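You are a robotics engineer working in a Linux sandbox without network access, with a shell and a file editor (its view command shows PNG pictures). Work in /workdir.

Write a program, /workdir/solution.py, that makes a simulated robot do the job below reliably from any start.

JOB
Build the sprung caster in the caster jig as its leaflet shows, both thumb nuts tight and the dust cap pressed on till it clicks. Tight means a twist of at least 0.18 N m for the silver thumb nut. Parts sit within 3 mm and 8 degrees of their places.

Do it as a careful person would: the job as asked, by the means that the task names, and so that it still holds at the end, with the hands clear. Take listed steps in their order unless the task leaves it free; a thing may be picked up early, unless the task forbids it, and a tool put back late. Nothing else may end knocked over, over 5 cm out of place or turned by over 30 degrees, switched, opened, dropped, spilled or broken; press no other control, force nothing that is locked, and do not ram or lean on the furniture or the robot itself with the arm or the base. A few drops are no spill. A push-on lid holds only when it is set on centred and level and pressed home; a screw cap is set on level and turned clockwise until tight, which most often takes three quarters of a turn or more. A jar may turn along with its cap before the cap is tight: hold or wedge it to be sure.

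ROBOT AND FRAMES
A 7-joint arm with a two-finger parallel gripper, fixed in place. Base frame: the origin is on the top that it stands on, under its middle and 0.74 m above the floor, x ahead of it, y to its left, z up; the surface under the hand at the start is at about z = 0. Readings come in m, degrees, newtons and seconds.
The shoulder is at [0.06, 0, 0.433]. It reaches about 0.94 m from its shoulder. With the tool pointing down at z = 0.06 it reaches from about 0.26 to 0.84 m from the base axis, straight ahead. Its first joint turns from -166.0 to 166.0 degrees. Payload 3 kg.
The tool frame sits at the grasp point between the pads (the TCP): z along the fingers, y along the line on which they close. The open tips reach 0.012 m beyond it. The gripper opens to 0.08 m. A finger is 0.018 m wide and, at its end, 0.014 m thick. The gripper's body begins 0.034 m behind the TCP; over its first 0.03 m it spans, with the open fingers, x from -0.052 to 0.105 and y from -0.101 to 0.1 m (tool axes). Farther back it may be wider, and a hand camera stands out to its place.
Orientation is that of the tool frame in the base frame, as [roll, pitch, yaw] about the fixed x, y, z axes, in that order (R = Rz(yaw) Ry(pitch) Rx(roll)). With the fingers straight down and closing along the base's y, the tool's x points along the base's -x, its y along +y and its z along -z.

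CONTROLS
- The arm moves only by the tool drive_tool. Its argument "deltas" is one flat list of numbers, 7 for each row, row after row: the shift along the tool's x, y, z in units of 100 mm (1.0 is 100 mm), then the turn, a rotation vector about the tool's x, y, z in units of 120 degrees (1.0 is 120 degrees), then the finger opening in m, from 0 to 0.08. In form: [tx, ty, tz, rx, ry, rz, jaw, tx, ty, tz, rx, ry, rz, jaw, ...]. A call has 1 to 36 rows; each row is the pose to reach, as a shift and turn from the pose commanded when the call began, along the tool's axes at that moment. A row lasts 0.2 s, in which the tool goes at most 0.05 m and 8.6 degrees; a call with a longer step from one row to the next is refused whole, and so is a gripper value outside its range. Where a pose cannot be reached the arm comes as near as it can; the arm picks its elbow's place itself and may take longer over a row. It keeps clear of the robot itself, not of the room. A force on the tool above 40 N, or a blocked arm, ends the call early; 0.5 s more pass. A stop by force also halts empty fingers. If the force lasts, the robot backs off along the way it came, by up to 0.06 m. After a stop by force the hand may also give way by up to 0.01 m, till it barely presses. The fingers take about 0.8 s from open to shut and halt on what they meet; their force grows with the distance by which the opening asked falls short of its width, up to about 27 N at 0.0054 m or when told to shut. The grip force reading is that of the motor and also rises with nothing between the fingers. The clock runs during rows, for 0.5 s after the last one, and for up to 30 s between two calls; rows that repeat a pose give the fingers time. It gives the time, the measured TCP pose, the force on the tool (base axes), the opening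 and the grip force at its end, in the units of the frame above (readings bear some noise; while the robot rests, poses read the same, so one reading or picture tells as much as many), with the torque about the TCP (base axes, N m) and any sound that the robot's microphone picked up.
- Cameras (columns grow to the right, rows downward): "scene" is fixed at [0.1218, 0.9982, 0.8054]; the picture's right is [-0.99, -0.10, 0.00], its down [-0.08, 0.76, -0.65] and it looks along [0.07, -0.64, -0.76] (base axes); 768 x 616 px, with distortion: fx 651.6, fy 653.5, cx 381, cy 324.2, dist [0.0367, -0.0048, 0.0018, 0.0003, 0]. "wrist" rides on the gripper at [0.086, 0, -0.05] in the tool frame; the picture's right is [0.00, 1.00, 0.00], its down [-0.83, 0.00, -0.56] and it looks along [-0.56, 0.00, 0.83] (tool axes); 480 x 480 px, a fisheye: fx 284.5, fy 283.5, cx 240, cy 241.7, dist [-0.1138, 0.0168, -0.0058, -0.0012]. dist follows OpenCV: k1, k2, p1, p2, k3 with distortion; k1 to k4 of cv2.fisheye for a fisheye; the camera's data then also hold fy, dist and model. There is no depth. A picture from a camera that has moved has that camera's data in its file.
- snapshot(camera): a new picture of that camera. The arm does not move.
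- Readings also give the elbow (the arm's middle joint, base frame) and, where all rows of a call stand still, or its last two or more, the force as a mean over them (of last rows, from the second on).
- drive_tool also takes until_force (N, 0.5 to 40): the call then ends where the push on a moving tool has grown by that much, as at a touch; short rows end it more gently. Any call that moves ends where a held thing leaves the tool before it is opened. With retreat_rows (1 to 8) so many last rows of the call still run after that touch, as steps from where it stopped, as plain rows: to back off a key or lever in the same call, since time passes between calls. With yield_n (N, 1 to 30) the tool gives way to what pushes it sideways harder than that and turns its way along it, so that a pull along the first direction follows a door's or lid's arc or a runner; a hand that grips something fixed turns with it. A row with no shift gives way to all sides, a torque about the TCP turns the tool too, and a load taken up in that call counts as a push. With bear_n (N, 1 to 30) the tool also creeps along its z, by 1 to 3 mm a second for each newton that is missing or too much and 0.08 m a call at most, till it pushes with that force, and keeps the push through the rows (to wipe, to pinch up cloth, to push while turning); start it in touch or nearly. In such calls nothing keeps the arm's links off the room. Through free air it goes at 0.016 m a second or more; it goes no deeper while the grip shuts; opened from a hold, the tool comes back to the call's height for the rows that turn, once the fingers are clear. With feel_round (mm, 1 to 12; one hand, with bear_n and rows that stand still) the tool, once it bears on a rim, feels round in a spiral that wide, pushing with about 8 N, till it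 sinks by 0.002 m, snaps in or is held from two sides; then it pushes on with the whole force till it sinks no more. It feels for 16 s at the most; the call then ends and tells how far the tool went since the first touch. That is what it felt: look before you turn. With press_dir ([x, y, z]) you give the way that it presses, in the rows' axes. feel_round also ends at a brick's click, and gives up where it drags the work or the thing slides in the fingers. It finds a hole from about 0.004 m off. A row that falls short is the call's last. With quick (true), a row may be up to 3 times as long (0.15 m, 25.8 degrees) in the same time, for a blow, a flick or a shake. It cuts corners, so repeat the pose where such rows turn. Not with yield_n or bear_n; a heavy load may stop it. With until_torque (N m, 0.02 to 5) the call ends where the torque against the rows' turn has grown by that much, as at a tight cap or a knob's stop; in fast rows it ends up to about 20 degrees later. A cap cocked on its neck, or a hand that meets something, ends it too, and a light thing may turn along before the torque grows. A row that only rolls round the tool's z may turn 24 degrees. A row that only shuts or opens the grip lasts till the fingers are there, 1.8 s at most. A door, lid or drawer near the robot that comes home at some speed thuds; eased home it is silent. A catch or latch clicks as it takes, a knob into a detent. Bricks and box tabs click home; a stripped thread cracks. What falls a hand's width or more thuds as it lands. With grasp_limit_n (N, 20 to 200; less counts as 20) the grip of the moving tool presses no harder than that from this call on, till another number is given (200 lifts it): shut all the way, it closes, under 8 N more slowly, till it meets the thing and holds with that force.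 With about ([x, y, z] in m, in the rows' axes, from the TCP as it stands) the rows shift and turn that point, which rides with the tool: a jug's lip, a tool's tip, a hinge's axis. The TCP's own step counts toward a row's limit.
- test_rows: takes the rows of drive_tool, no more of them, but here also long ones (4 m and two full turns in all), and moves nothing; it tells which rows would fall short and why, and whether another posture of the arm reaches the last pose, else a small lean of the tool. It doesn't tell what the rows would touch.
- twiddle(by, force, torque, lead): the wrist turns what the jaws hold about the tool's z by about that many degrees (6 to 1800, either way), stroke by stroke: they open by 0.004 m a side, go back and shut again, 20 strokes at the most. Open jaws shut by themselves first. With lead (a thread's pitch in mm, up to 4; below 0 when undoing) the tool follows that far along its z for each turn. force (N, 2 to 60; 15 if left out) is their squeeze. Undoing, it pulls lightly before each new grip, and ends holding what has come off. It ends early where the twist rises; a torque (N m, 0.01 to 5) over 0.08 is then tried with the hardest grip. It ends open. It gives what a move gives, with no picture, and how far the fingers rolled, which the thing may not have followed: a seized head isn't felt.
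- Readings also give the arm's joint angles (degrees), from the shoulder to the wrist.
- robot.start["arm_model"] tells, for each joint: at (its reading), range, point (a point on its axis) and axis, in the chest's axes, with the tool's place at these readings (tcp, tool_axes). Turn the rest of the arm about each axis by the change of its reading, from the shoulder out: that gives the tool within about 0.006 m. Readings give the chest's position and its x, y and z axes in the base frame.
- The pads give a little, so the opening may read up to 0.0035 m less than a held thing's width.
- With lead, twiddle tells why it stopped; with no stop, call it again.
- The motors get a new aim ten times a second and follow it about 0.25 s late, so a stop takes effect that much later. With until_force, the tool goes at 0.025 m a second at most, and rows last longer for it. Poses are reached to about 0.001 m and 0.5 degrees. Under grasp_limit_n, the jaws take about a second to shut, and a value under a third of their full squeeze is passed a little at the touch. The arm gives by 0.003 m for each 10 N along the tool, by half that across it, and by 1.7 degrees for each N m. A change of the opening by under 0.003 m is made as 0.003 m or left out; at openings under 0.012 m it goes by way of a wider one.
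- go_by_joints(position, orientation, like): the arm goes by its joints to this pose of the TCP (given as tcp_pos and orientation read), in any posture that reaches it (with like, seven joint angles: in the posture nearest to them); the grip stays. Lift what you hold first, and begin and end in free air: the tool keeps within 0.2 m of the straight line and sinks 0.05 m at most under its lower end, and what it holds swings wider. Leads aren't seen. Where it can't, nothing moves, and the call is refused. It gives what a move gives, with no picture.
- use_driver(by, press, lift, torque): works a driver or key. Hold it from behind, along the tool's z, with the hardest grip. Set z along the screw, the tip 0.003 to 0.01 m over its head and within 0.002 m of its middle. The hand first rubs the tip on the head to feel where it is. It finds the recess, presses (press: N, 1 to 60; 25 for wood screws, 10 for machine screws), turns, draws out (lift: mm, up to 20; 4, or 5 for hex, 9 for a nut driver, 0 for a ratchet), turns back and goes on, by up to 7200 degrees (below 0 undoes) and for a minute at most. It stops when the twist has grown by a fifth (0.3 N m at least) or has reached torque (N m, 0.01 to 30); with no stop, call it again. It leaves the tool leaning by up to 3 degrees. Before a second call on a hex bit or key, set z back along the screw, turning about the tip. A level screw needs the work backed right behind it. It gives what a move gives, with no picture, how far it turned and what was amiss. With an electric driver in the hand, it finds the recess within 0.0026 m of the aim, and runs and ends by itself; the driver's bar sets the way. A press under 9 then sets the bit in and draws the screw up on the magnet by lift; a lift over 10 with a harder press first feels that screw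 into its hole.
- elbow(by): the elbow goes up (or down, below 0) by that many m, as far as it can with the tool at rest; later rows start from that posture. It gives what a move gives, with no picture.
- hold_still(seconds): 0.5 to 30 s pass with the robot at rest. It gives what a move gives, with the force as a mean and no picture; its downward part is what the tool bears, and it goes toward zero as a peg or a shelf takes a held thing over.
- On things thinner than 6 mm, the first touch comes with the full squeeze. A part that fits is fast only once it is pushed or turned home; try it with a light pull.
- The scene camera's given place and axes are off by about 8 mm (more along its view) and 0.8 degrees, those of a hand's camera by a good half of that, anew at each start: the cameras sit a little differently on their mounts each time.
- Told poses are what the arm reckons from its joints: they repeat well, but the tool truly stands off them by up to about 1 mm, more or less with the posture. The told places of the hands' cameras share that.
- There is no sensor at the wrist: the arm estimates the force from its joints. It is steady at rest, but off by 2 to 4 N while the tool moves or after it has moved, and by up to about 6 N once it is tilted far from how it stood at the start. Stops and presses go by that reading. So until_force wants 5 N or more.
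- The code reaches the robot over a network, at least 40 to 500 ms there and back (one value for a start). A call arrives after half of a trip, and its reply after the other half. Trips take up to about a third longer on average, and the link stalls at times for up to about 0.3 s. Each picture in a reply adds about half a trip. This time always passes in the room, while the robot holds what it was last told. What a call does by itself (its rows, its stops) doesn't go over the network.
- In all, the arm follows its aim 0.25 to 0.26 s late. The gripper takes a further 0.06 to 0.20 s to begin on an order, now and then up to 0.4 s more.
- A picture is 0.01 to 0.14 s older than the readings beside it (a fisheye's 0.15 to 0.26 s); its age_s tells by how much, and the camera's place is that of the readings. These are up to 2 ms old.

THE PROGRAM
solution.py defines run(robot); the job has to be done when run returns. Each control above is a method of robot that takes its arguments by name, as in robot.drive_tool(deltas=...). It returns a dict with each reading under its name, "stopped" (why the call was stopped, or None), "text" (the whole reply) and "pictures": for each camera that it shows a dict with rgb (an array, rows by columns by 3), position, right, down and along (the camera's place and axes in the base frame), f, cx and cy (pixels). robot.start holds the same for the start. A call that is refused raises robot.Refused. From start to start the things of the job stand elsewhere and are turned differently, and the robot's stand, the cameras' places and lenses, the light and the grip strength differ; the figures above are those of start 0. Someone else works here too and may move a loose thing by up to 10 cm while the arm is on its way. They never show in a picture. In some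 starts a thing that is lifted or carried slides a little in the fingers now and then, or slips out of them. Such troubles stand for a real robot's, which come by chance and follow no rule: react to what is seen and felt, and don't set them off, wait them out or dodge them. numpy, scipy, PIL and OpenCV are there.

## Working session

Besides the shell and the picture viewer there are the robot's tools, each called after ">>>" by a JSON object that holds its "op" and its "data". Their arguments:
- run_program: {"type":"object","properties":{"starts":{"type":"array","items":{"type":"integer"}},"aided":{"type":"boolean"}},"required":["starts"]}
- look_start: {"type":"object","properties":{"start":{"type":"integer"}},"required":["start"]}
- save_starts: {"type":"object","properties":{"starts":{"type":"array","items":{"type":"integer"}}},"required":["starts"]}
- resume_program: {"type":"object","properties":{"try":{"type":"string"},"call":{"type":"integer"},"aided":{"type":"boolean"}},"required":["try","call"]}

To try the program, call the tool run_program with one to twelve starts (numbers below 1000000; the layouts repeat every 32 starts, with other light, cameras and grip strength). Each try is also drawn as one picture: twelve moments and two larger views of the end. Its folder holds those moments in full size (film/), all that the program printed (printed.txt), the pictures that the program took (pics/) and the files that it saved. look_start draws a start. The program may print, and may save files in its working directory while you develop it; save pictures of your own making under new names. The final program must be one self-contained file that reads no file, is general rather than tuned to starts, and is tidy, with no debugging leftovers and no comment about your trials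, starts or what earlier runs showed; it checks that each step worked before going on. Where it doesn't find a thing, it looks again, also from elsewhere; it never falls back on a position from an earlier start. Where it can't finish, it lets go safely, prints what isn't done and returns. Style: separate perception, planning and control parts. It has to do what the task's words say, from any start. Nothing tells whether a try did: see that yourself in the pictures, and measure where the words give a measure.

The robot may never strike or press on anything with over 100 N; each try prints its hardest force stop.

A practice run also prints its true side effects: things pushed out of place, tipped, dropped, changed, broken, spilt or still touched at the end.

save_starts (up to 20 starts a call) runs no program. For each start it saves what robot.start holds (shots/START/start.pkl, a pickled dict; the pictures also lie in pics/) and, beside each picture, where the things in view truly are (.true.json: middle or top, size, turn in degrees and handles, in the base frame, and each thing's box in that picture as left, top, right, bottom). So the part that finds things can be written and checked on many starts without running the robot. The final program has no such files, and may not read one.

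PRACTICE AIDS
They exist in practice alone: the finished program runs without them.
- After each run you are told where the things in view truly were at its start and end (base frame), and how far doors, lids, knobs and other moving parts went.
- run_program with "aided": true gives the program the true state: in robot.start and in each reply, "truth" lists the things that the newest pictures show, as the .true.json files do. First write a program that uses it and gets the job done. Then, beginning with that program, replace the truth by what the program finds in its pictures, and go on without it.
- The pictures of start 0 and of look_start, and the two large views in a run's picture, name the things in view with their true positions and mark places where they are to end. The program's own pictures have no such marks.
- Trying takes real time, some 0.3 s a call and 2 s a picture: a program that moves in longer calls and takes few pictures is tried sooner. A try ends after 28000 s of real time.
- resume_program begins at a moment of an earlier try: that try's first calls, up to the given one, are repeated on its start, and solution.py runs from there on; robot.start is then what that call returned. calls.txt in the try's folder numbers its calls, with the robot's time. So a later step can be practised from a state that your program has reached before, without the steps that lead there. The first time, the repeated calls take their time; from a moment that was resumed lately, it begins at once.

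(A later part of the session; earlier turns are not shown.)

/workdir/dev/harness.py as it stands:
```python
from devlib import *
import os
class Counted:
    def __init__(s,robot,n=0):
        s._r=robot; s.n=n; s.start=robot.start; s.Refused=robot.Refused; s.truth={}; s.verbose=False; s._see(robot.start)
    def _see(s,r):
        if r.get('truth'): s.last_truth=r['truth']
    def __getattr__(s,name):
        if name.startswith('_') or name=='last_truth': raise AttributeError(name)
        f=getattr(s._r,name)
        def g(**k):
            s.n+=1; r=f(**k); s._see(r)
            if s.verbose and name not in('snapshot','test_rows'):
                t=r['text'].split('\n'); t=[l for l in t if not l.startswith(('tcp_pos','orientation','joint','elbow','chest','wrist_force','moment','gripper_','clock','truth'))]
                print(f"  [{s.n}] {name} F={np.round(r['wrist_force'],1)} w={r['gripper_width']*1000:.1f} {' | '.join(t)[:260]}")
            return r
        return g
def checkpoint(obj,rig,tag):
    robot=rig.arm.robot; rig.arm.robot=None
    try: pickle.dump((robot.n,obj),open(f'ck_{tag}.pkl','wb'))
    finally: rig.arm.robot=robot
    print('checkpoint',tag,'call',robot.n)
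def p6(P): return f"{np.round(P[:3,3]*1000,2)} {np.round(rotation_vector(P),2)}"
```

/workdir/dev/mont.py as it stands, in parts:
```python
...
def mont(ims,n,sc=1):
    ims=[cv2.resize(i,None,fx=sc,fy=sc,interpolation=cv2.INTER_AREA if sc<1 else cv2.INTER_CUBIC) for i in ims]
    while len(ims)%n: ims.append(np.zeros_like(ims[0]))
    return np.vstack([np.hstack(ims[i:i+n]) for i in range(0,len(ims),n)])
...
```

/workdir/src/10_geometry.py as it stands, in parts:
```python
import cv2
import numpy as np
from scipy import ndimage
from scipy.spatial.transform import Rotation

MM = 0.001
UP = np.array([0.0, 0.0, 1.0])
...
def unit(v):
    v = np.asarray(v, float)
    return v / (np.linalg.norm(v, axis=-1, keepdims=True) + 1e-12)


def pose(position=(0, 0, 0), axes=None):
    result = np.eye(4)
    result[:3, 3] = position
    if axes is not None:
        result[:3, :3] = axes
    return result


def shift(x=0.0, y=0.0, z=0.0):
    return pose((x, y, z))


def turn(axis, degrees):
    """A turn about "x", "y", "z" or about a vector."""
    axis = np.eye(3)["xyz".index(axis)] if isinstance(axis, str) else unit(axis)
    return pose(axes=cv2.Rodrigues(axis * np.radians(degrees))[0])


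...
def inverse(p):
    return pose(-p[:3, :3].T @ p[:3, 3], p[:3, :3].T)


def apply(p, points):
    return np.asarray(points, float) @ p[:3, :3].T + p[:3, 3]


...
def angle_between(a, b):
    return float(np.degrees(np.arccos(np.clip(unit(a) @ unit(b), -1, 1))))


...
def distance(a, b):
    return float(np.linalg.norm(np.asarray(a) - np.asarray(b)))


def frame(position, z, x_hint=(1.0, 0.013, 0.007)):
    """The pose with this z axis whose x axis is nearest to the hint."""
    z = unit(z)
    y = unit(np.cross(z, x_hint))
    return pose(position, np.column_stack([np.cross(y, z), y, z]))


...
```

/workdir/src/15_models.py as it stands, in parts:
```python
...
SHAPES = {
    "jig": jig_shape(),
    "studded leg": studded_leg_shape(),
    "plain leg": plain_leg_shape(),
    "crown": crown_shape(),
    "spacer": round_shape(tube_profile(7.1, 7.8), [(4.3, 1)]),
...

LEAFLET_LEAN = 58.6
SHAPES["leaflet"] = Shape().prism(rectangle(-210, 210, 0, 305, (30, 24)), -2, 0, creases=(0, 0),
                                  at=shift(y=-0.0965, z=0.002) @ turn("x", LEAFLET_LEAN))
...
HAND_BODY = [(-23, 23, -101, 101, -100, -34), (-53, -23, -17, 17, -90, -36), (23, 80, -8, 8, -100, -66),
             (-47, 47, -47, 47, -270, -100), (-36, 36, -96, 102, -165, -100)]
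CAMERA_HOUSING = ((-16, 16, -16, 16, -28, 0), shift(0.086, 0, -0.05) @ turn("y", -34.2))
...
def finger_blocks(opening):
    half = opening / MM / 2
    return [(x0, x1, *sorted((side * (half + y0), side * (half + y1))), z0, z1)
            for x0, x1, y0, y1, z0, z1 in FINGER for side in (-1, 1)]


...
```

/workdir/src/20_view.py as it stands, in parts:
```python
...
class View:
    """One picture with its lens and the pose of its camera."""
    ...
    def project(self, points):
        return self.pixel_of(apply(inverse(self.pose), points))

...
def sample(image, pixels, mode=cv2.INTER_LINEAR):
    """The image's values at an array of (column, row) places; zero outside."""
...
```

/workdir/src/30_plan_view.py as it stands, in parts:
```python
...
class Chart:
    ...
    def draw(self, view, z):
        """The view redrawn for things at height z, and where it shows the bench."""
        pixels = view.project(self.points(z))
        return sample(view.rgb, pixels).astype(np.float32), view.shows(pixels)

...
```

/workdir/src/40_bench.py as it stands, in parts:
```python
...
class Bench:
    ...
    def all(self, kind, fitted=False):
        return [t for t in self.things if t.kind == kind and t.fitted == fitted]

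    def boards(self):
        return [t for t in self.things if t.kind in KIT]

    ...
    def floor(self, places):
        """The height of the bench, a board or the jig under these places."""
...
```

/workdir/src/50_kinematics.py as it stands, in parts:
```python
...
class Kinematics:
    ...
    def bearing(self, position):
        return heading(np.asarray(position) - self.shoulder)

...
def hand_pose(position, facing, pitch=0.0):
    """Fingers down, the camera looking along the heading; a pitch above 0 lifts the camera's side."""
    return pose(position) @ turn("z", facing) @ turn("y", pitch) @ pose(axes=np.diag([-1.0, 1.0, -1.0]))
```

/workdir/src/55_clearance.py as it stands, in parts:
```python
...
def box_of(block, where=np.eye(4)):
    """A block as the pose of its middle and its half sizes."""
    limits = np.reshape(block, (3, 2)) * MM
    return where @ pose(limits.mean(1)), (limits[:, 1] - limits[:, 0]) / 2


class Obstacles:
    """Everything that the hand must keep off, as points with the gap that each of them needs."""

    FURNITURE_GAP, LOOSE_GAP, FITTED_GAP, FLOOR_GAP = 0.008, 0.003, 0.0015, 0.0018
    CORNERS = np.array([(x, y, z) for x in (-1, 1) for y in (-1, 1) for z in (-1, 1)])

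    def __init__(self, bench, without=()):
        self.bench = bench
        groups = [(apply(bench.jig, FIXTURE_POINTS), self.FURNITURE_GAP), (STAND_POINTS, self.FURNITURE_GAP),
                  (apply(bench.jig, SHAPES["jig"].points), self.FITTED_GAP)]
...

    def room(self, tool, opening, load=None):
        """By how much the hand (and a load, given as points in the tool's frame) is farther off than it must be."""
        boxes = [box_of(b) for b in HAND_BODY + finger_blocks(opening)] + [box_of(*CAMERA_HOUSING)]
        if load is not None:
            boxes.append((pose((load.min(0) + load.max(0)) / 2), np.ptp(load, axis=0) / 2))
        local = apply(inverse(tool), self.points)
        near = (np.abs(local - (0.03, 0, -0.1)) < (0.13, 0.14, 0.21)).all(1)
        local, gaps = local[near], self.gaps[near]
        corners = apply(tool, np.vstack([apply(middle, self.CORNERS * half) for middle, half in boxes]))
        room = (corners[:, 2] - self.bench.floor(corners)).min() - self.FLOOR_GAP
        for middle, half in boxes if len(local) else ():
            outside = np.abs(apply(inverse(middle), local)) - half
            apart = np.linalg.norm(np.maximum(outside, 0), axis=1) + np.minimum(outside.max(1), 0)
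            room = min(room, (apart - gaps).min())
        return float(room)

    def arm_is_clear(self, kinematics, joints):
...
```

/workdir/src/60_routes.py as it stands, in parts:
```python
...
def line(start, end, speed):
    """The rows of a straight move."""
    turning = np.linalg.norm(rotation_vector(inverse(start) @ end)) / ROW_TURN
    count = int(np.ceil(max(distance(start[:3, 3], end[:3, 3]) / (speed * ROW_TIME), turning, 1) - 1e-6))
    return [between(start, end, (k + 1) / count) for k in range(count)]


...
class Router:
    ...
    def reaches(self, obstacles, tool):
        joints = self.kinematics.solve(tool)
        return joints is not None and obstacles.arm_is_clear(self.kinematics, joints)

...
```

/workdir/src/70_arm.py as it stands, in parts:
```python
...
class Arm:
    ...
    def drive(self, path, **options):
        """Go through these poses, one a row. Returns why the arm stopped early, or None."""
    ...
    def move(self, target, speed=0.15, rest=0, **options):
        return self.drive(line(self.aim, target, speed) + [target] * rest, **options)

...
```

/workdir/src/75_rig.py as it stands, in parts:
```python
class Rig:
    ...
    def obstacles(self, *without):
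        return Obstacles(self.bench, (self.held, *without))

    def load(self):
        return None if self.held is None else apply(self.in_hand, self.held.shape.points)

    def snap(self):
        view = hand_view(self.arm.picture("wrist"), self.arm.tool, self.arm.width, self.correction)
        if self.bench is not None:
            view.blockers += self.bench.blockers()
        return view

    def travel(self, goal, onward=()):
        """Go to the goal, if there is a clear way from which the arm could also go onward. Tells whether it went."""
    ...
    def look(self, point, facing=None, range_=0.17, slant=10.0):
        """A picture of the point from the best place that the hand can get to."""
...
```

```bash
cd /workdir && python3 - <<'E'
p='src/55_clearance.py'; s=open(p).read()
s=s.replace('''class Obstacles:
''','''def hand_boxes(opening=None):
    """The hand's body and camera, and its fingers if an opening is given."""
    fingers = [] if opening is None else finger_blocks(opening)
    return [box_of(b) for b in HAND_BODY + fingers] + [box_of(*CAMERA_HOUSING)]


def gaps_to(boxes, points):
    """How far each point is from the nearest box; below zero inside one."""
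    nearest = np.full(len(points), np.inf)
    for middle, half in boxes:
        outside = np.abs((points - middle[:3, 3]) @ middle[:3, :3]) - half
        nearest = np.minimum(nearest, np.linalg.norm(np.maximum(outside, 0), axis=1) + np.minimum(outside.max(1), 0))
    return nearest


class Obstacles:
''')
s=s.replace('''        boxes = [box_of(b) for b in HAND_BODY + finger_blocks(opening)] + [box_of(*CAMERA_HOUSING)]
''','''        boxes = hand_boxes(opening)
''')
s=s.replace('''        local, gaps = local[near], self.gaps[near]
''','')
s=s.replace('''        for middle, half in boxes if len(local) else ():
            outside = np.abs(apply(inverse(middle), local)) - half
            apart = np.linalg.norm(np.maximum(outside, 0), axis=1) + np.minimum(outside.max(1), 0)
            room = min(room, (apart - gaps).min())
        return float(room)
''','''        return float((gaps_to(boxes, local[near]) - self.gaps[near]).min(initial=room))
''')
open(p,'w').write(s)
p='src/10_geometry.py'; s=open(p).read()
s=s.replace('import cv2\n','from functools import lru_cache\n\nimport cv2\n',1)
open(p,'w').write(s)
E
cat > src/65_grips.py <<'E'


# =============================================================================
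# Planning: how to take hold of a part and where to let go of it
# =============================================================================

# For round parts: the width, the height on the axis where the pads meet it, and how far that spot
# may lie beyond the TCP, the best first (mm).
ROUND_GRIPS = {
    "spacer": (14.2, 0, (6, 8)), "bearing": (21.2, 0, (6, 8)), "tube": (12.5, 0, (6, 8)),
    "wheel": (57.4, 0, (5, 7)), "bumper": (21.2, 8, (2, 6)), "nut": (25.2, 3, (5, 7)),
    "barrel": (31.4, 0, (3, 6)), "cap": (31.2, -1, (3, 6)),
}
# For the others: the width, the spot between the pads, the heading of the line they close on, the depths.
FLAT_GRIPS = {
    "studded leg": [(72.2, (31.1, 8.6, 42), 15.5, (0, 8)), (34.5, (65.1, 4.1, 38), 101.6, (0, 5))],
    "plain leg": [(46.5, (27.0, 2.3, 3), 94.8, (6, 8))],
    "crown": [(30.0, (22, 0, 28), 90, (5, 0))],
}
HOVER = 0.05


class Grip:
    """A way to hold a part: the tool's pose in the part's frame."""

    def __init__(self, tool, width, cost, style):
        self.tool, self.width, self.cost, self.style = tool, width * MM, cost, style
        self.wide = min(self.width + 0.014, 0.08)
        self.loose = min(self.width + 0.006, 0.08)


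@lru_cache(None)
def grips(kind):
    """Every grip on this kind of part. Grips of one style differ only by a turn about a round part's axis."""
    if kind in ROUND_GRIPS:
        width, height, depths = ROUND_GRIPS[kind]
        spots = [(width, (0, 0, height), closing, depths, 0) for closing in range(0, 360, 15)]
        pitches = range(-170, 181, 10)
    else:
        spots = [(width, spot, closing + flip, depths, rank + flip / 1e4)
                 for rank, (width, spot, closing, depths) in enumerate(FLAT_GRIPS[kind]) for flip in (0, 180)]
        pitches = range(-50, 51, 10)
    found = [Grip(hand_pose(np.array(spot) * MM, closing - 90, pitch) @ shift(z=-depth * MM), width,
                  rank + 0.3 * order, (rank, pitch, depth))
             for width, spot, closing, depths, rank in spots for pitch in pitches for order, depth in enumerate(depths)]
    one_of_each = {grip.style: grip for grip in found}
    body = hand_boxes()
    gap = {style: gaps_to(body, apply(inverse(grip.tool), SHAPES[kind].points)).min() for style, grip in one_of_each.items()}
    return [grip for grip in found if gap[grip.style] > 0.003]


def way_in(tool):
    """The upward direction along which the open fingers pass on both sides of a part."""
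    return unit(UP - tool[:3, 1] * tool[2, 1])


def awkwardness(kinematics, tool):
    """A cost for leaning and twisting the hand; infinite where it would lean too far."""
    lean, roll = angle_between(tool[:3, 2], -UP), abs(90 - angle_between(tool[:3, 1], UP))
    if lean > 65 or roll > 28:
        return np.inf
    return lean / 15 + roll / 10 + abs(kinematics.twist(tool) - 20) / 200


class Plan:
    """The part's pose as the grip reckons it, the grip, and where the part is to be let go.

    For a seat, the target is in the seat's frame and "short" tells how far before it the hand must stop.
    For a place on the bench it is in the base frame.
    """

    def __init__(self, where, grip, target, short=0.0, parks=False):
        self.where, self.grip, self.target, self.short, self.parks = where, grip, target, short, parks


class GripPlanner:
    """Plans the moving of one part to its seat, by way of a free place on the bench if need be."""

    def __init__(self, router, bench, thing, seat):
        self.router, self.bench, self.thing, self.seat = router, bench, thing, seat
        self.obstacles = Obstacles(bench, (thing,))
        self.can_take = lru_cache(None)(self._can_take)
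        self.poses = alike_poses(thing.kind, thing.pose)
        self.options = [(grip.cost + awkwardness(router.kinematics, where @ grip.tool), index, grip)
                        for index, where in enumerate(self.poses) for grip in grips(thing.kind)
                        if (where[2, :3] @ grip.tool[:3, 2]) < -0.4]
        self.options = sorted((o for o in self.options if np.isfinite(o[0])), key=lambda o: o[0])

    def _is_free(self, tool, opening, way, length):
        """Whether the hand can get to this pose from that far along the way."""
        path = [pose(way * d) @ tool for d in np.linspace(0, length, 5)]
        return (all(self.obstacles.room(p, opening) >= 0 for p in path)
                and all(self.router.reaches(self.obstacles, p) for p in (path[0], path[-1])))

    def _can_take(self, index, grip):
        tool = self.poses[index] @ grip.tool
        return self._is_free(tool, grip.wide, way_in(tool), HOVER)

    def seating(self, grip):
        """The best turn of the part in its seat for this grip, as (cost, turn, short), or None."""
        home, way = self.bench.home(self.seat)
        options = []
        for spin in range(0, 360, 15) if self.thing.kind in ROUND_GRIPS else [0]:
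            tool = home @ turn("z", spin) @ grip.tool
            cost = awkwardness(self.router.kinematics, tool)
            if not np.isfinite(cost) or (self.thing.kind == "nut" and grip.style[1]):
                continue
            for short in np.arange(0, self.seat.drop + 1e-6, 0.002):
                room = self.obstacles.room(pose(way * short) @ tool, grip.loose)
                if room >= 0:
                    options.append((cost + short / 0.02 - min(room, 0.004) / 0.004, spin, short))
                    break
        for cost, spin, short in sorted(options):
            tool = pose(way * short) @ home @ turn("z", spin) @ grip.tool
            if self._is_free(tool, grip.loose, way, self.seat.lead + 0.02 - short) and self._is_free(tool, grip.loose, UP, HOVER):
                return cost, turn("z", spin), short
        return None

    def direct(self):
        """Plans that bring the part straight to its seat, the best first."""
        home, _ = self.bench.home(self.seat)
        seatings = {}
        spins = [turn("z", a) for a in (range(0, 360, 30) if self.thing.kind in ROUND_GRIPS else [0])]
        for _, index, grip in self.options:
            if grip.style in seatings and seatings[grip.style][1] is None:
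                continue
            if min((home @ spin @ grip.tool)[2, 2] for spin in spins) > -0.6 or not self.can_take(index, grip):
                continue
            if grip.style not in seatings:
                seatings[grip.style] = grip, self.seating(grip)
            model, seating = seatings[grip.style]
            if seating is not None:
                yield Plan(self.poses[index], grip, seating[1] @ model.tool @ inverse(grip.tool), seating[2])

    def _free_places(self):
        """Places on the bare bench, well within reach, the roomiest first."""
        grid = np.stack(np.meshgrid(np.arange(-0.33, 0.34, 0.015), np.arange(BENCH_FRONT + 0.06, 0.2, 0.015), [0]), -1)
        places = apply(self.bench.jig, grid.reshape(-1, 3)) * [1, 1, 0]
        radius = np.linalg.norm((places - self.router.kinematics.shoulder)[:, :2], axis=1)
        places = places[(radius > 0.33) & (radius < 0.62) & (self.bench.floor(places) == 0)]
        low = self.obstacles.points[self.obstacles.points[:, 2] < 0.15]
        gap = cKDTree(low[:, :2]).query(places[:, :2])[0]
        merit = np.minimum(gap, 0.11) - 0.1 * np.linalg.norm(places - self.bench.jig[:3, 3], axis=1)
        chosen = []
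        for k in np.argsort(-merit):
            if gap[k] > 0.03 and all(distance(places[k], other) > 0.04 for other in chosen):
                chosen.append(places[k])
        return chosen[:12]

    def _parking(self, grip, pitch, places):
        """A pose in which to stand the part on the bench with the hand pitched so, or None."""
        kinematics, points = self.router.kinematics, self.thing.shape.points
        for place in places:
            for twist in (0, 45, -45, 90, -90, 135, 180):
                held = hand_pose((0, 0, 0), kinematics.bearing(place) + twist, pitch) @ inverse(grip.tool)
                outline = apply(held, points)
                target = pose(place - [*outline.mean(0)[:2], outline[:, 2].min()]) @ held
                tool = target @ grip.tool
                if self.obstacles.floor_room(tool, grip.loose) < 0:
                    break
                apart = cKDTree(apply(target, points)).query(self.obstacles.points, distance_upper_bound=0.02)[0].min()
                if apart > 0.015 and self._is_free(tool, grip.wide, UP, HOVER):
                    return target
        return None

    def by_parking(self):
        """Plans that set the part down again, within easy reach and as near to the right way up as can be."""
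        home, _ = self.bench.home(self.seat)
        places, parkings, options = self._free_places(), {}, []
        for cost, index, grip in self.options:
            for pitch in range(-50, 71, 10):
                up = (hand_pose((0, 0, 0), 0, pitch) @ inverse(grip.tool))[2, :3]
                amiss = abs(angle_between(up, UP) - angle_between(home[2, :3], UP))
                if self.thing.kind not in ROUND_GRIPS:
                    amiss = angle_between(up, home[2, :3])
                options.append((cost + amiss / 4 + abs(pitch) / 60, index, grip, pitch))
        for _, index, grip, pitch in sorted(options, key=lambda o: o[0]):
            key = grip.style, pitch
            if key in parkings and parkings[key] is None or not self.can_take(index, grip):
                continue
            if key not in parkings:
                target = self._parking(grip, pitch, places)
                parkings[key] = None if target is None else target @ grip.tool
            if parkings[key] is not None:
                yield Plan(self.poses[index], grip, parkings[key] @ inverse(grip.tool), parks=True)
E
python3 - <<'E'
p='/workdir/src/55_clearance.py'; s=open(p).read()
s=s.replace('''    def room(self, tool, opening, load=None):
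''','''    def _above_floor(self, tool, boxes):
        corners = apply(tool, np.vstack([apply(middle, self.CORNERS * half) for middle, half in boxes]))
        return (corners[:, 2] - self.bench.floor(corners)).min() - self.FLOOR_GAP

    def floor_room(self, tool, opening):
        return self._above_floor(tool, hand_boxes(opening))

    def room(self, tool, opening, load=None):
''')
s=s.replace('''        corners = apply(tool, np.vstack([apply(middle, self.CORNERS * half) for middle, half in boxes]))
        room = (corners[:, 2] - self.bench.floor(corners)).min() - self.FLOOR_GAP
        return float((gaps_to(boxes, local[near]) - self.gaps[near]).min(initial=room))
''','''        return float((gaps_to(boxes, local[near]) - self.gaps[near]).min(initial=self._above_floor(tool, boxes)))
''')
s=s.replace("def hand_boxes(opening=None):","@lru_cache(64)\ndef hand_boxes(opening=None):")
s=s.replace('''            boxes.append((pose((load.min(0) + load.max(0)) / 2), np.ptp(load, axis=0) / 2))
''','''            boxes = boxes + [(pose((load.min(0) + load.max(0)) / 2), np.ptp(load, axis=0) / 2)]
''')
open(p,'w').write(s)
p='/workdir/src/10_geometry.py'; s=open(p).read()
s=s.replace('from scipy.spatial.transform','from scipy.spatial import cKDTree\nfrom scipy.spatial.transform',1)
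open(p,'w').write(s)
p='/workdir/src/40_bench.py'; s=open(p).read()
s=s.replace('''    def boards(self):
''','''    def home(self, seat):
        """The pose of a part in this seat, and the direction from which it comes in."""
        host = self.jig if seat.host == "jig" else self.all(seat.host, fitted=True)[0].pose
        return host @ seat.place, host[:3, :3] @ seat.way

    def boards(self):
''')
open(p,'w').write(s)
p='/workdir/src/15_models.py'; s=open(p).read()
s=s.replace('''LEAFLET_LEAN = 58.6
''','''ROUND = ("spacer", "bearing", "tube", "wheel", "bumper", "nut", "barrel", "cap")
END_FOR_END = {kind: turn("x", 180) for kind in ("spacer", "tube", "wheel", "bumper", "barrel")}
END_FOR_END["crown"] = shift(z=0.04) @ turn("x", 180)


def alike_poses(kind, where):
    """The poses in which the part looks and fits the same; a round part's y axis is made level."""
    poses = [where] + ([where @ END_FOR_END[kind]] if kind in END_FOR_END else [])
    return [frame(p[:3, 3], p[:3, 2], UP + (0.001, 0, 0)) for p in poses] if kind in ROUND else poses


BENCH_FRONT = -0.2
LEAFLET_LEAN = 58.6
''')
open(p,'w').write(s)
E
cat > /tmp/t.py <<'E'
import sys; sys.path.insert(0,'/workdir/dev')
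from harness import *
# table front edge in jig frame
J=pickle.load(open('/workdir/dev/jigs.pkl','rb'))
ims=[]
for s in (0,3,10,21):
    v=View(pickle.load(open(f'/workdir/shots/{s}/start.pkl','rb'))['pictures']['scene']); j=J[s]
    j=j[0] if isinstance(j,tuple) else j
    X,Y=np.meshgrid(np.arange(-700,700,2)*MM,-np.arange(-520,500,2)*MM)
    im=sample(v.rgb,v.project(apply(pose([0,0,-j[2,3]])@j,np.stack([X,Y,0*X],-1))))[:,:,::-1].copy()
    for y in range(-400,401,100): cv2.line(im,(0,(520-y)//2),(700,(520-y)//2),(0,255,0) if y else (0,255,255),1)
    for x in range(-600,601,100): cv2.line(im,((x+700)//2,0),((x+700)//2,510),(0,255,0) if x else (0,255,255),1)
    ims.append(im)
cv2.imwrite('/workdir/dev/v.png',mont(ims,2))
E
python3 /tmp/t.py
```

```text
(no output)
```

View /workdir/dev/v.png

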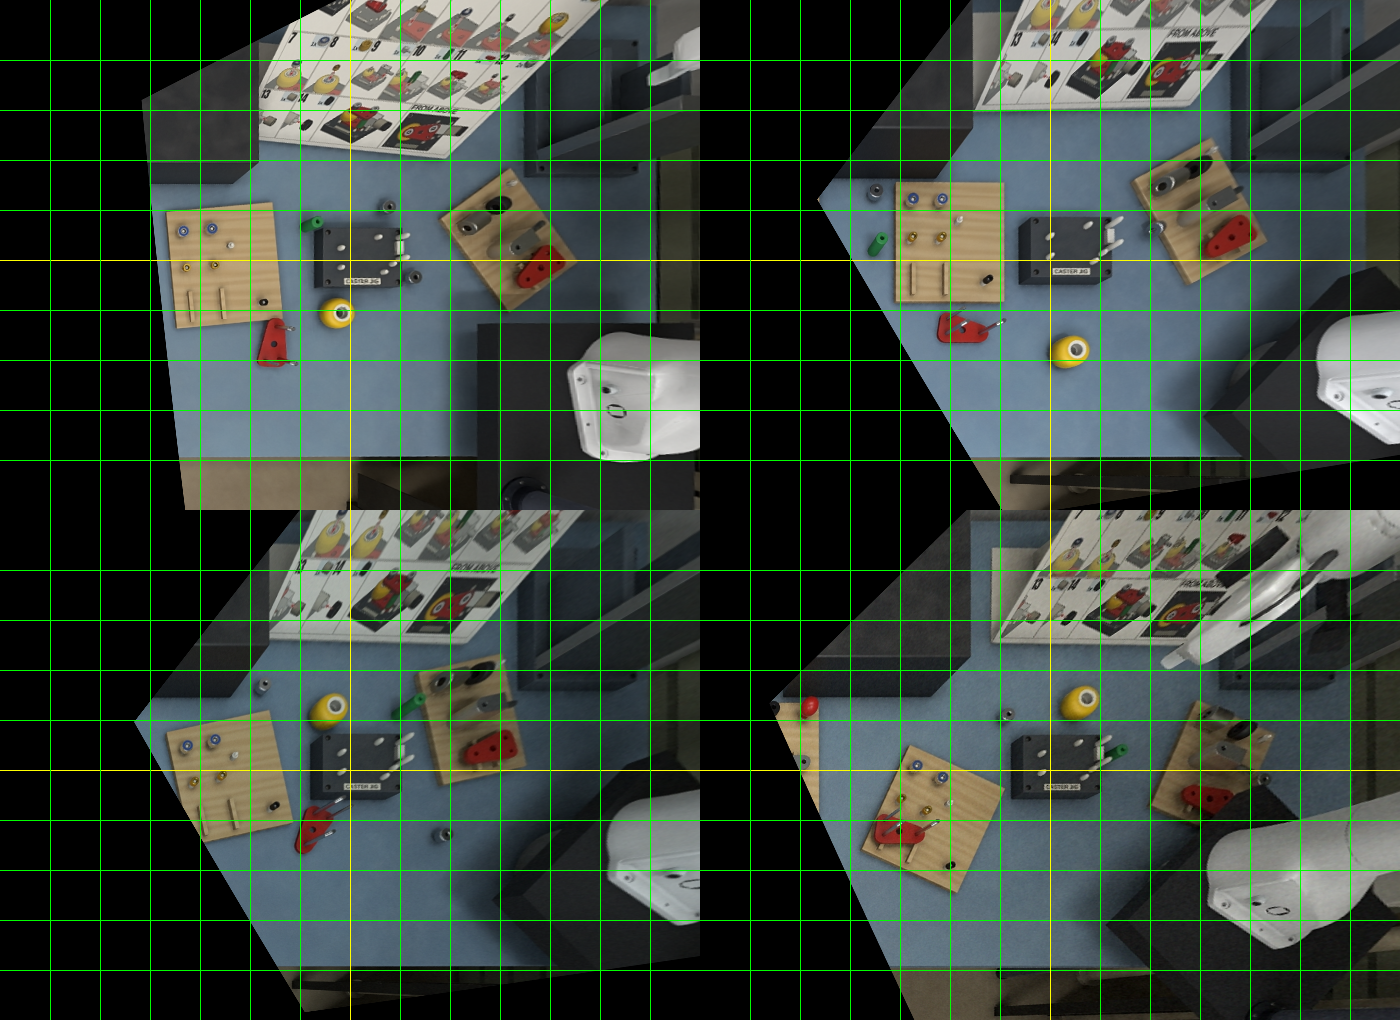

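```bash
cd /workdir && sed -i 's/^BENCH_FRONT = -0.2/BENCH_FRONT = -0.39/' src/15_models.py && sed -i 's/np.arange(BENCH_FRONT + 0.06, 0.2, 0.015)/np.arange(BENCH_FRONT + 0.12, 0.2, 0.015)/' src/65_grips.py && cat > dev/exp2.py <<'E'
from harness import *
from exp1 import tru
IM=[]
def show(v,items):
    IM.append(draw(v,items,size=160,sc=2))
def take(rig,thing,seat,R):
    arm=rig.arm;b=rig.bench;rnd=thing.kind in ROUND
    sp=(.005,.005,.001,.5,.5,.001 if rnd else 4)
    if rnd and abs(thing.pose[2,2])<.5: sp=(.001,.005,.005,4,.5,.001); thing.pose=alike_poses(thing.kind,thing.pose)[0]
    v1=rig.look(thing.middle)
    q,s=fit(thing.shape,[v1],thing.pose,sp,(10,8,6,4,3,2,2));print(' look',p6(inverse(thing.pose)@q),round(s,2));thing.pose=q
    t=time.time();P=GripPlanner(rig.router,b,thing,seat)
    plan=next(P.direct(),None) or next(P.by_parking())
    thing.pose=plan.where;g=plan.grip;T=thing.pose@g.tool
    print(' plan',g.style,plan.parks,plan.short,'twist',round(arm.kinematics.twist(T)),round(time.time()-t,1),'s')
    way=way_in(T);H=pose(way*HOVER)@T
    arm.jaw=g.wide
    assert rig.travel(H,onward=[T])
    v2=rig.snap()
    q,s=fit(thing.shape,[v1,v2],thing.pose,sp);print(' hover',p6(inverse(thing.pose)@q),round(s,2));thing.pose=q
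    T=q@g.tool
    arm.move(pose(way*.03)@T,rest=1)
    stop=arm.move(T,0.025,rest=2,until_force=10)
    v3=rig.snap()
    q,s=fit(thing.shape,[v1,v2,v3],thing.pose,sp);print(' at',stop,p6(inverse(thing.pose)@q),round(s,2),'arm err',p6(inverse(T)@arm.tool));thing.pose=q
    ih=inverse(arm.tool)@q
    w=arm.grip(0)
    print(' width',w*1000,arm.reading['gripper_force'],'pre',p6(g.tool@ih))
    ih=shift(y=-apply(ih,g.tool[:3,3])[1])@ih
    rig.held,rig.in_hand=thing,ih
    arm.move(pose(UP*.02)@T,0.04); arm.move(pose(UP*HOVER)@T,rest=2)
    for v in (v1,v2,v3): show(v,[(thing.shape,q)])
    return plan
def park(rig,thing,plan):
    arm=rig.arm;T=plan.target@inverse(rig.in_hand)
    assert rig.travel(pose(UP*HOVER)@T,onward=[T])
    arm.move(pose(UP*.004)@T,0.06,rest=1)
    print(' park',arm.move(pose(-UP*.002)@T,0.004,until_force=6),(arm.tool@rig.in_hand)[:3,3]*1000)
    thing.pose=arm.tool@rig.in_hand; arm.grip(plan.grip.wide); rig.held=None
    arm.move(pose(UP*HOVER)@T,0.08)
def fetch(rig,thing,seat,R):
    while True:
        plan=take(rig,thing,seat,R)
        if not plan.parks: return plan
        park(rig,thing,plan)
def present(rig,thing,seat,plan):
    arm=rig.arm;home,way=rig.bench.home(seat)
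    tool=lambda d: pose(way*d)@home@plan.target@inverse(rig.in_hand)
    def gap():
        e=(arm.tool@rig.in_hand)[:3,3]-home[:3,3]; return round(float(e@way*1000),2),np.round((e-way*(e@way))*1000,2)
    assert rig.travel(tool(seat.lead+0.012))
    v=rig.snap(); show(v,[(thing.shape,arm.tool@rig.in_hand)]+[(t.shape,t.pose) for t in rig.bench.all(seat.host,True)])
    return tool,gap
E
cat > solution.py <<'E'
import sys; sys.path.insert(0,'/workdir/dev')
from exp2 import *
def run(robot):
    n,rig=pickle.load(open('/workdir/runs/012_start10/ck_plain_leg.pkl','rb'))
    R=Counted(robot,n); rig.arm.robot=R; arm=rig.arm; b=rig.bench
    try:
        seat=SEATS[10]
        thing=b.all('nut')[1]
        plan=fetch(rig,thing,seat,R)
        tool,gap=present(rig,thing,seat,plan)
        R.verbose=True
        arm.move(tool(seat.lead+0.002),0.03,rest=1)
        stop=arm.move(tool(0),0.004,until_force=6); print(gap())
        v=rig.snap(); show(v,[(thing.shape,arm.tool@rig.in_hand)])
        checkpoint((rig,thing,plan),rig,'nut_on')
        R.verbose=False
        for k in range(8):
            r=arm.act('twiddle',by=720,force=15,torque=0.25,lead=1.25); print([l for l in r['text'].split('\n') if not l.startswith(('chest','elbow','joint','ori','tcp'))]); print(gap(),arm.kinematics.twist(arm.tool))
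            v=rig.snap(); show(v,[(thing.shape,arm.tool@rig.in_hand)])
            if r['stopped']: break
    finally:
        if IM: cv2.imwrite('mont.png',mont(IM,5))
E
```

```text
(no output)
```

>>> {"op": "resume_program", "data": {"try": "012_start10", "call": 230, "aided": true}}

```text
start 10: the program ran to its end; ended at 536 s after 44 calls; force stops 0; side effects: none; picture: runs/015_start10/film.png
truly, at the start (base frame, m): studded fork leg middle [0.446, 0.293, 0.032], turned -78.0 degrees; plain fork leg middle [0.316, -0.051, 0.021], turned -122.0 degrees; gold axle spacer middle [0.678, 0.404, 0.022], turned -123.0 degrees; blue-sealed bearing middle [0.737, 0.366, 0.022], turned -123.0 degrees; gold axle spacer middle [0.648, 0.358, 0.022], turned -123.0 degrees; blue-sealed bearing middle [0.707, 0.32, 0.022], turned -123.0 degrees; black crush tube middle [0.534, 0.328, 0.023], turned -123.0 degrees; yellow urethane wheel middle [0.589, 0.115, 0.015], turned 1.0 degrees; green bumper middle [0.485, 0.004, 0.02], turned 164.0 degrees; fork crown middle [0.376, -0.085, 0.03], turned 79.0 degrees; stem barrel middle [0.467, -0.082, 0.026], turned -137.0 degrees; silver thumb nut middle [0.716, 0.163, 0.008], turned -154.0 degrees; silver thumb nut middle [0.252, 0.119, 0.008], turned 91.0 degrees; black dust cap middle [0.435, -0.132, 0.026], turned 64.0 degrees; caster leaflet middle [0.707, -0.118, 0.133], turned -136.0 degrees; narrow caster kitting board middle [0.375, -0.088, 0.012], turned -122.0 degrees
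truly, at the end (base frame, m): studded fork leg middle [0.477, 0.149, 0.06], turned -136.0 degrees; plain fork leg middle [0.477, 0.149, 0.077], turned -136.0 degrees; yellow urethane wheel middle [0.495, 0.174, 0.054], turned 47.0 degrees; green bumper middle [0.441, 0.134, 0.054], turned 69.0 degrees; fork crown middle [0.437, 0.093, 0.054], turned -134.0 degrees; silver thumb nut middle [0.716, 0.163, 0.008], turned -154.0 degrees; silver thumb nut middle [0.496, 0.175, 0.089], turned 60.0 degrees; wide caster kitting board middle [0.635, 0.337, 0.012], turned -123.0 degrees; narrow caster kitting board middle [0.375, -0.088, 0.012], turned -122.0 degrees; caster leaflet middle [0.707, -0.118, 0.133], turned -136.0 degrees
 look [ 0.69 -0.49 -0.66] [ 0.02 -0.   -0.  ] 0.61
 plan (0, 20, 7) True 0.0 twist 27 2.4 s
 hover [ 0.1  -0.13  0.04] [ 0.06 -0.12 -0.  ] 0.6
 at None [-0.03 -0.18  0.08] [ 0.12 -0.28 -0.  ] 0.57 arm err [-1.16 -0.17  0.29] [ 0.16 -0.06  0.29]
 width 24.7 30.8 pre [-0.88 -0.75  0.75] [ 0.25 -0.06  0.21]
 park stopped in row 8: the force on the tool changed by as much as was asked; the commanded pose now lies on the row's line, as far along as the tool got [358.5816 269.6104   7.4761]
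 look [ 1.44  0.28 -0.29] [ 0.03  0.04 -0.  ] 0.6
 plan (0, 0, 5) False 0.0 twist 17 0.2 s
 hover [-0.02  0.02 -0.55] [ 0.13 -0.05 -0.  ] 0.56
 at None [-0.22 -0.13  0.64] [ 0.47 -0.49  0.  ] 0.52 arm err [-0.22 -0.   -0.15] [0.   0.31 0.18]
 width 25.2 30.9 pre [-0.35 -0.26  0.48] [ 0.69 -0.7   0.18]
  [264] drive_tool F=[ 0.   0.  -0.5] w=25.2 
  [265] drive_tool F=[-1.5  0.1  0.9] w=25.2 stopped in row 9: the force on the tool changed by as much as was asked; the commanded pose now lies on the row's line, as far along as the tool got
(8.15, array([-0.51,  0.29, -0.  ]))
checkpoint nut_on call 266
['clock: 419.3', 'wrist_force: [-0.9, -0.9, -0.6]', 'mean force: [-1.06, -0.77, -0.82]', 'moment: [0.07, -0.07, -0.07]', 'gripper_width: 0.0406', 'gripper_force: 0.0', 'fingers rolled: 720.0', 'strokes: 6']
(6.55, array([-0.56, -0.55, -0.  ])) 21.79754510936732
['clock: 471.4', 'wrist_force: [0.9, 0.1, -1.3]', 'mean force: [0.69, 0.28, -1.27]', 'moment: [0.1, 0.09, -0.04]', 'gripper_width: 0.0398', 'gripper_force: 0.1', 'fingers rolled: 720.0', 'strokes: 6']
(5.35, array([-0.45, -0.42, -0.  ])) 21.287094463835416
['clock: 522.2', 'wrist_force: [-1.1, -0.8, -1.3]', 'mean force: [-1.05, -0.97, -1.38]', 'moment: [0.08, -0.12, 0.02]', 'gripper_width: 0.0387', 'gripper_force: 0.1', 'fingers rolled: 720.0', 'strokes: 6']
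(3.95, array([-0.23,  0.41,  0.  ])) 20.501614598705117
['clock: 535.5', 'wrist_force: [-0.7, -0.6, -1.6]', 'mean force: [-0.8, -0.73, -1.71]', 'moment: [0.08, -0.06, 0.0]', 'gripper_width: 0.039', 'gripper_force: 0.2', 'fingers rolled: 2.0', 'strokes: 2', 'stopped: the twist at the wrist rose to the torque asked for']
(3.85, array([0.1 , 0.37, 0.  ])) 4.131424719235724
```

View /workdir/runs/015_start10/mont.png

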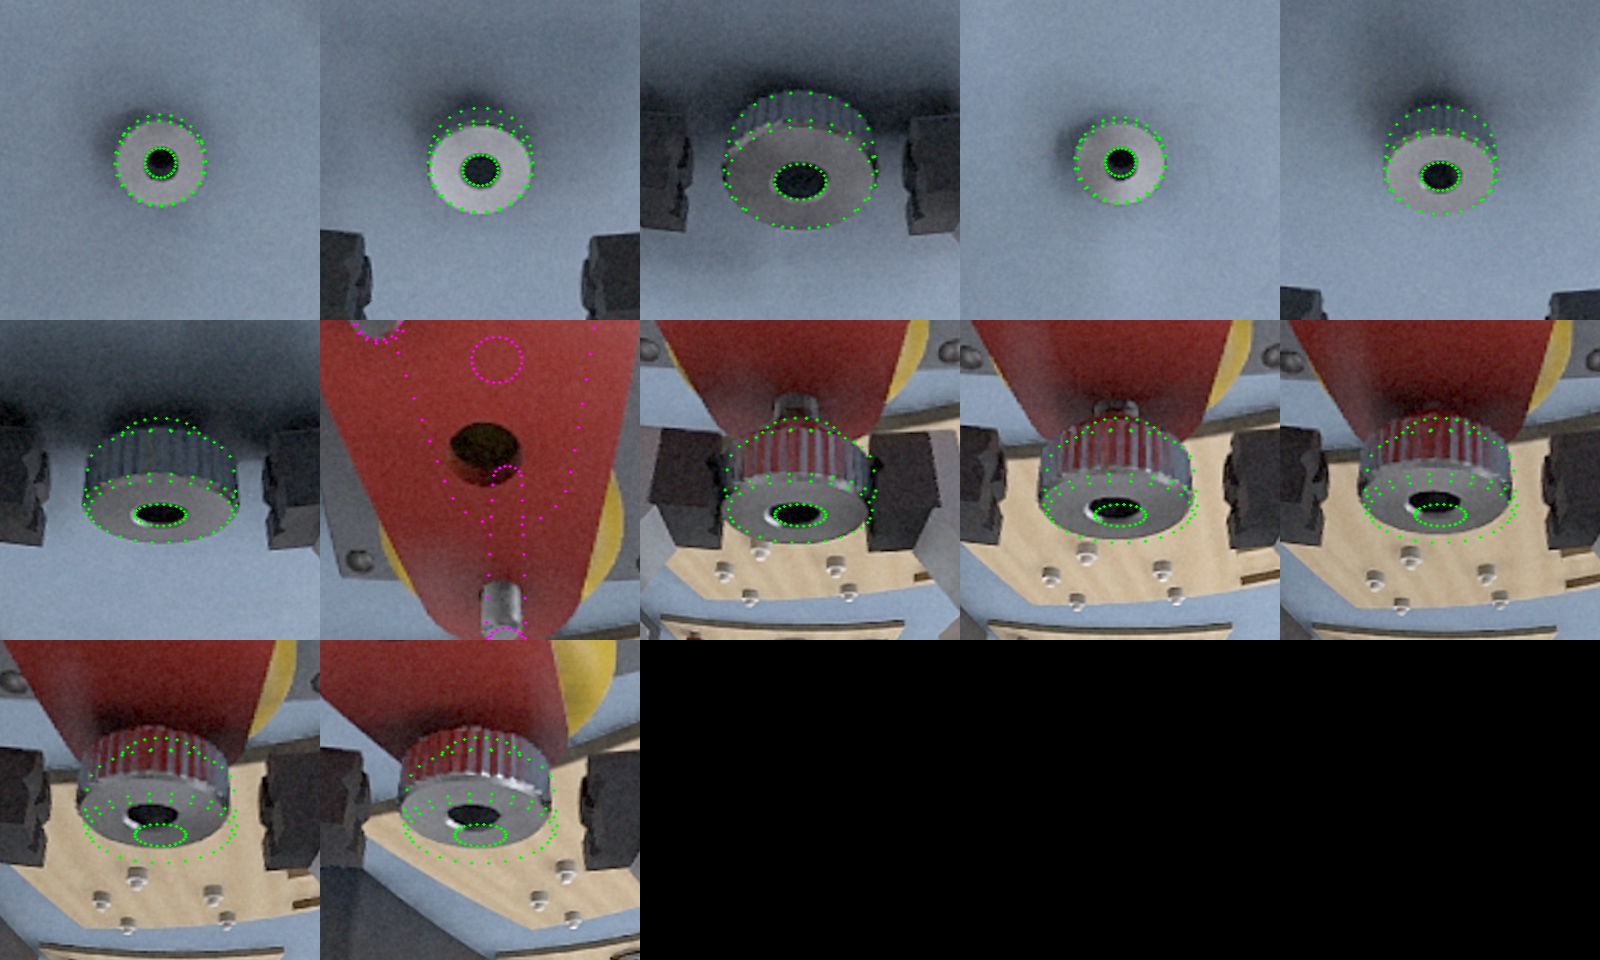

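```bash
cd /workdir && tail -3 runs/015_start10/calls.txt && cat > solution.py <<'E'
import sys; sys.path.insert(0,'/workdir/dev')
from exp2 import *
def run(robot):
    n,(rig,thing,plan)=pickle.load(open('/workdir/runs/015_start10/ck_nut_on.pkl','rb'))
    R=Counted(robot,274); rig.arm.robot=R; arm=rig.arm; b=rig.bench
    arm.act('hold_still',seconds=0.5); arm.jaw=0.039
    arm.move(pose(-UP*.003)@arm.aim,0.02,rest=2)
    def rep(r): print([l for l in r['text'].split('\n') if not l.startswith(('chest','elbow','joint','ori','tcp','clock','wrist'))],round(arm.kinematics.twist(arm.tool),1))
    arm.grip(0); rep(arm.reading)
    for k in range(8):
        arm.drive([arm.aim@turn('z',1.0)]*3); print(round(arm.kinematics.twist(arm.tool),2),round(arm.kinematics.twist(arm.aim),2),arm.reading['moment'])
        if abs(arm.reading['moment'][2])>0.45: break
    arm.grip(0.039); arm.move(arm.aim@turn('z',-8),rest=2)
    for tq in (0.25,0.3,0.4,0.6,0.9,1.5):
        r=arm.act('twiddle',by=90,force=30,torque=tq); print(tq); rep(r)
        print([ (t['centre'],t['yaw']) for t in R.snapshot(camera='wrist')['truth'] if 'nut' in t['name'] or 'plain' in t['name']])
E
```

```text
272 522.4 s snapshot
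273 535.5 s twiddle
274 535.7 s snapshot
```

>>> {"op": "resume_program", "data": {"try": "015_start10", "call": 274, "aided": true}}

```text
start 10: the program ran to its end; ended at 638 s after 25 calls; force stops 0; side effects: none; picture: runs/016_start10/film.png
truly, at the start (base frame, m): studded fork leg middle [0.446, 0.293, 0.032], turned -78.0 degrees; plain fork leg middle [0.316, -0.051, 0.021], turned -122.0 degrees; gold axle spacer middle [0.678, 0.404, 0.022], turned -123.0 degrees; blue-sealed bearing middle [0.737, 0.366, 0.022], turned -123.0 degrees; gold axle spacer middle [0.648, 0.358, 0.022], turned -123.0 degrees; blue-sealed bearing middle [0.707, 0.32, 0.022], turned -123.0 degrees; black crush tube middle [0.534, 0.328, 0.023], turned -123.0 degrees; yellow urethane wheel middle [0.589, 0.115, 0.015], turned 1.0 degrees; green bumper middle [0.485, 0.004, 0.02], turned 164.0 degrees; fork crown middle [0.376, -0.085, 0.03], turned 79.0 degrees; stem barrel middle [0.467, -0.082, 0.026], turned -137.0 degrees; silver thumb nut middle [0.716, 0.163, 0.008], turned -154.0 degrees; silver thumb nut middle [0.252, 0.119, 0.008], turned 91.0 degrees; black dust cap middle [0.435, -0.132, 0.026], turned 64.0 degrees; caster leaflet middle [0.707, -0.118, 0.133], turned -136.0 degrees; narrow caster kitting board middle [0.375, -0.088, 0.012], turned -122.0 degrees
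truly, at the end (base frame, m): studded fork leg middle [0.476, 0.149, 0.06], turned -137.0 degrees; plain fork leg middle [0.476, 0.149, 0.077], turned -137.0 degrees; yellow urethane wheel middle [0.495, 0.175, 0.054], turned 47.0 degrees; green bumper middle [0.44, 0.135, 0.054], turned 68.0 degrees; fork crown middle [0.437, 0.093, 0.054], turned -134.0 degrees; stem barrel middle [0.467, -0.082, 0.026], turned -163.0 degrees; silver thumb nut middle [0.716, 0.163, 0.008], turned -154.0 degrees; silver thumb nut middle [0.495, 0.175, 0.089], turned 59.0 degrees; black dust cap middle [0.435, -0.132, 0.026], turned 67.0 degrees; wide caster kitting board middle [0.635, 0.337, 0.012], turned -123.0 degrees; narrow caster kitting board middle [0.375, -0.088, 0.012], turned -122.0 degrees; caster leaflet middle [0.707, -0.118, 0.133], turned -136.0 degrees
['mean force: [-0.53, -1.26, -0.52]', 'moment: [0.08, -0.08, 0.03]', 'gripper_width: 0.025', 'gripper_force: 31.1'] 4.3
3.27 3.16 [0.2, -0.16, 0.04]
2.86 2.16 [0.14, -0.17, 0.33]
2.07 1.16 [0.21, -0.14, 0.44]
0.57 0.16 [0.09, -0.11, 0.23]
-0.24 -0.84 [0.09, 0.02, 0.28]
-1.45 -1.84 [0.14, -0.05, 0.23]
-2.24 -2.84 [0.06, -0.2, 0.25]
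-3.55 -3.84 [0.19, -0.1, 0.23]
0.25
['mean force: [0.54, 0.05, -0.01]', 'moment: [0.08, 0.02, 0.04]', 'gripper_width: 0.0393', 'gripper_force: 0.1', 'fingers rolled: 2.0', 'strokes: 2', 'stopped: the twist at the wrist rose to the torque asked for'] 0.1
[([0.476, 0.148, 0.077], -135.0), ([0.716, 0.163, 0.008], -154.0), ([0.495, 0.175, 0.089], 60.0)]
0.3
['mean force: [-0.71, -0.48, -1.3]', 'moment: [0.13, 0.1, 0.1]', 'gripper_width: 0.04', 'gripper_force: 0.0', 'fingers rolled: 11.0', 'strokes: 2', 'stopped: the twist at the wrist rose to the torque asked for'] -26.2
[([0.476, 0.149, 0.077], -136.0), ([0.716, 0.163, 0.008], -154.0), ([0.495, 0.175, 0.089], 60.0)]
0.4
['mean force: [-1.56, -0.52, -1.3]', 'moment: [0.16, -0.24, 0.02]', 'gripper_width: 0.039', 'gripper_force: 0.1', 'fingers rolled: 48.0', 'strokes: 2', 'stopped: the twist at the wrist rose to the torque asked for'] -56.5
[([0.476, 0.148, 0.077], -135.0), ([0.716, 0.163, 0.008], -154.0), ([0.495, 0.175, 0.089], 60.0)]
0.6
['mean force: [-1.57, 0.85, -2.48]', 'moment: [-0.02, -0.11, -0.03]', 'gripper_width: 0.0387', 'gripper_force: 0.1', 'fingers rolled: 90.0', 'strokes: 2'] 213.8
[([0.476, 0.149, 0.077], -137.0), ([0.716, 0.163, 0.008], -154.0), ([0.495, 0.175, 0.089], 59.0)]
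0.9
['mean force: [-1.15, -1.06, -1.07]', 'moment: [0.3, -0.06, -0.01]', 'gripper_width: 0.0387', 'gripper_force: 0.1', 'fingers rolled: 90.0', 'strokes: 2'] -115.4
[([0.476, 0.149, 0.077], -137.0), ([0.716, 0.163, 0.008], -154.0), ([0.495, 0.175, 0.089], 59.0)]
1.5
['mean force: [-2.47, 0.68, -1.78]', 'moment: [-0.07, -0.12, -0.09]', 'gripper_width: 0.0387', 'gripper_force: 0.0', 'fingers rolled: 90.0', 'strokes: 2'] 215.1
[([0.476, 0.149, 0.077], -137.0), ([0.716, 0.163, 0.008], -154.0), ([0.495, 0.175, 0.089], 59.0)]
```

```bash
cd /workdir && cat > solution.py <<'E'
import sys; sys.path.insert(0,'/workdir/dev')
from exp2 import *
def run(robot):
    n,(rig,thing,plan)=pickle.load(open('/workdir/runs/015_start10/ck_nut_on.pkl','rb'))
    R=Counted(robot,274); rig.arm.robot=R; arm=rig.arm; b=rig.bench
    arm.act('hold_still',seconds=0.5); arm.jaw=0.039
    def rep(r): print([l for l in r['text'].split('\n') if not l.startswith(('chest','elbow','joint','ori','tcp','clock','wrist'))],round(arm.kinematics.twist(arm.tool),1))
    def done(thing,seat,plan):
        rig.held=None; thing.fitted=True; thing.pose=b.home(seat)[0]; arm.move(pose(UP*.06)@arm.aim,0.06,rest=2)
        v=rig.snap(); show(v,[(thing.shape,thing.pose)]); print(tru(R,thing.kind,thing.middle),thing.middle)
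    try:
        done(thing,SEATS[10],plan)
        seat=SEATS[11]; thing=b.all('nut')[0]
        plan=fetch(rig,thing,seat,R); tool,gap=present(rig,thing,seat,plan)
        arm.move(tool(seat.lead+0.002),0.03,rest=1)
        stop=arm.move(tool(0),0.004,until_force=6); print(gap())
        for k in range(3):
            r=arm.act('twiddle',by=1800,force=20,torque=0.3,lead=1.25); rep(r); print(gap()); arm.jaw=arm.width
            if r['stopped']: break
        done(thing,seat,plan)
        checkpoint(rig,rig,'nuts')
        seat=SEATS[12]; thing=b.all('barrel')[0]
        plan=fetch(rig,thing,seat,R); tool,gap=present(rig,thing,seat,plan); R.verbose=True
        arm.move(tool(seat.lead+0.002),0.03,rest=1)
        stop=arm.move(tool(seat.lead-0.006),0.004,until_force=8); print(gap())
        if not stop: stop=arm.move(tool(0.003),0.01,until_force=8); print(gap())
        if not stop: stop=arm.move(tool(-0.002),0.004,until_force=8); print(gap())
        arm.grip(plan.grip.loose); R.verbose=False; done(thing,seat,plan)
        checkpoint(rig,rig,'barrel')
        seat=SEATS[13]; thing=b.all('cap')[0]
        plan=fetch(rig,thing,seat,R); tool,gap=present(rig,thing,seat,plan); R.verbose=True
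        checkpoint((rig,thing,plan),rig,'cap_held')
        arm.move(tool(seat.lead+0.002),0.03,rest=1)
        for f in (8,16,24):
            stop=arm.move(tool(-0.006),0.003,until_force=f); print(gap())
            v=rig.snap(); show(v,[(thing.shape,arm.tool@rig.in_hand)]); print(tru(R,'cap',thing.middle),tru(R,'crown',thing.middle))
            if 'click' in arm.reading['text']: break
        arm.grip(plan.grip.loose); done(thing,seat,plan)
    finally:
        if IM: cv2.imwrite('mont.png',mont(IM,5))
E
```

```text
(no output)
```

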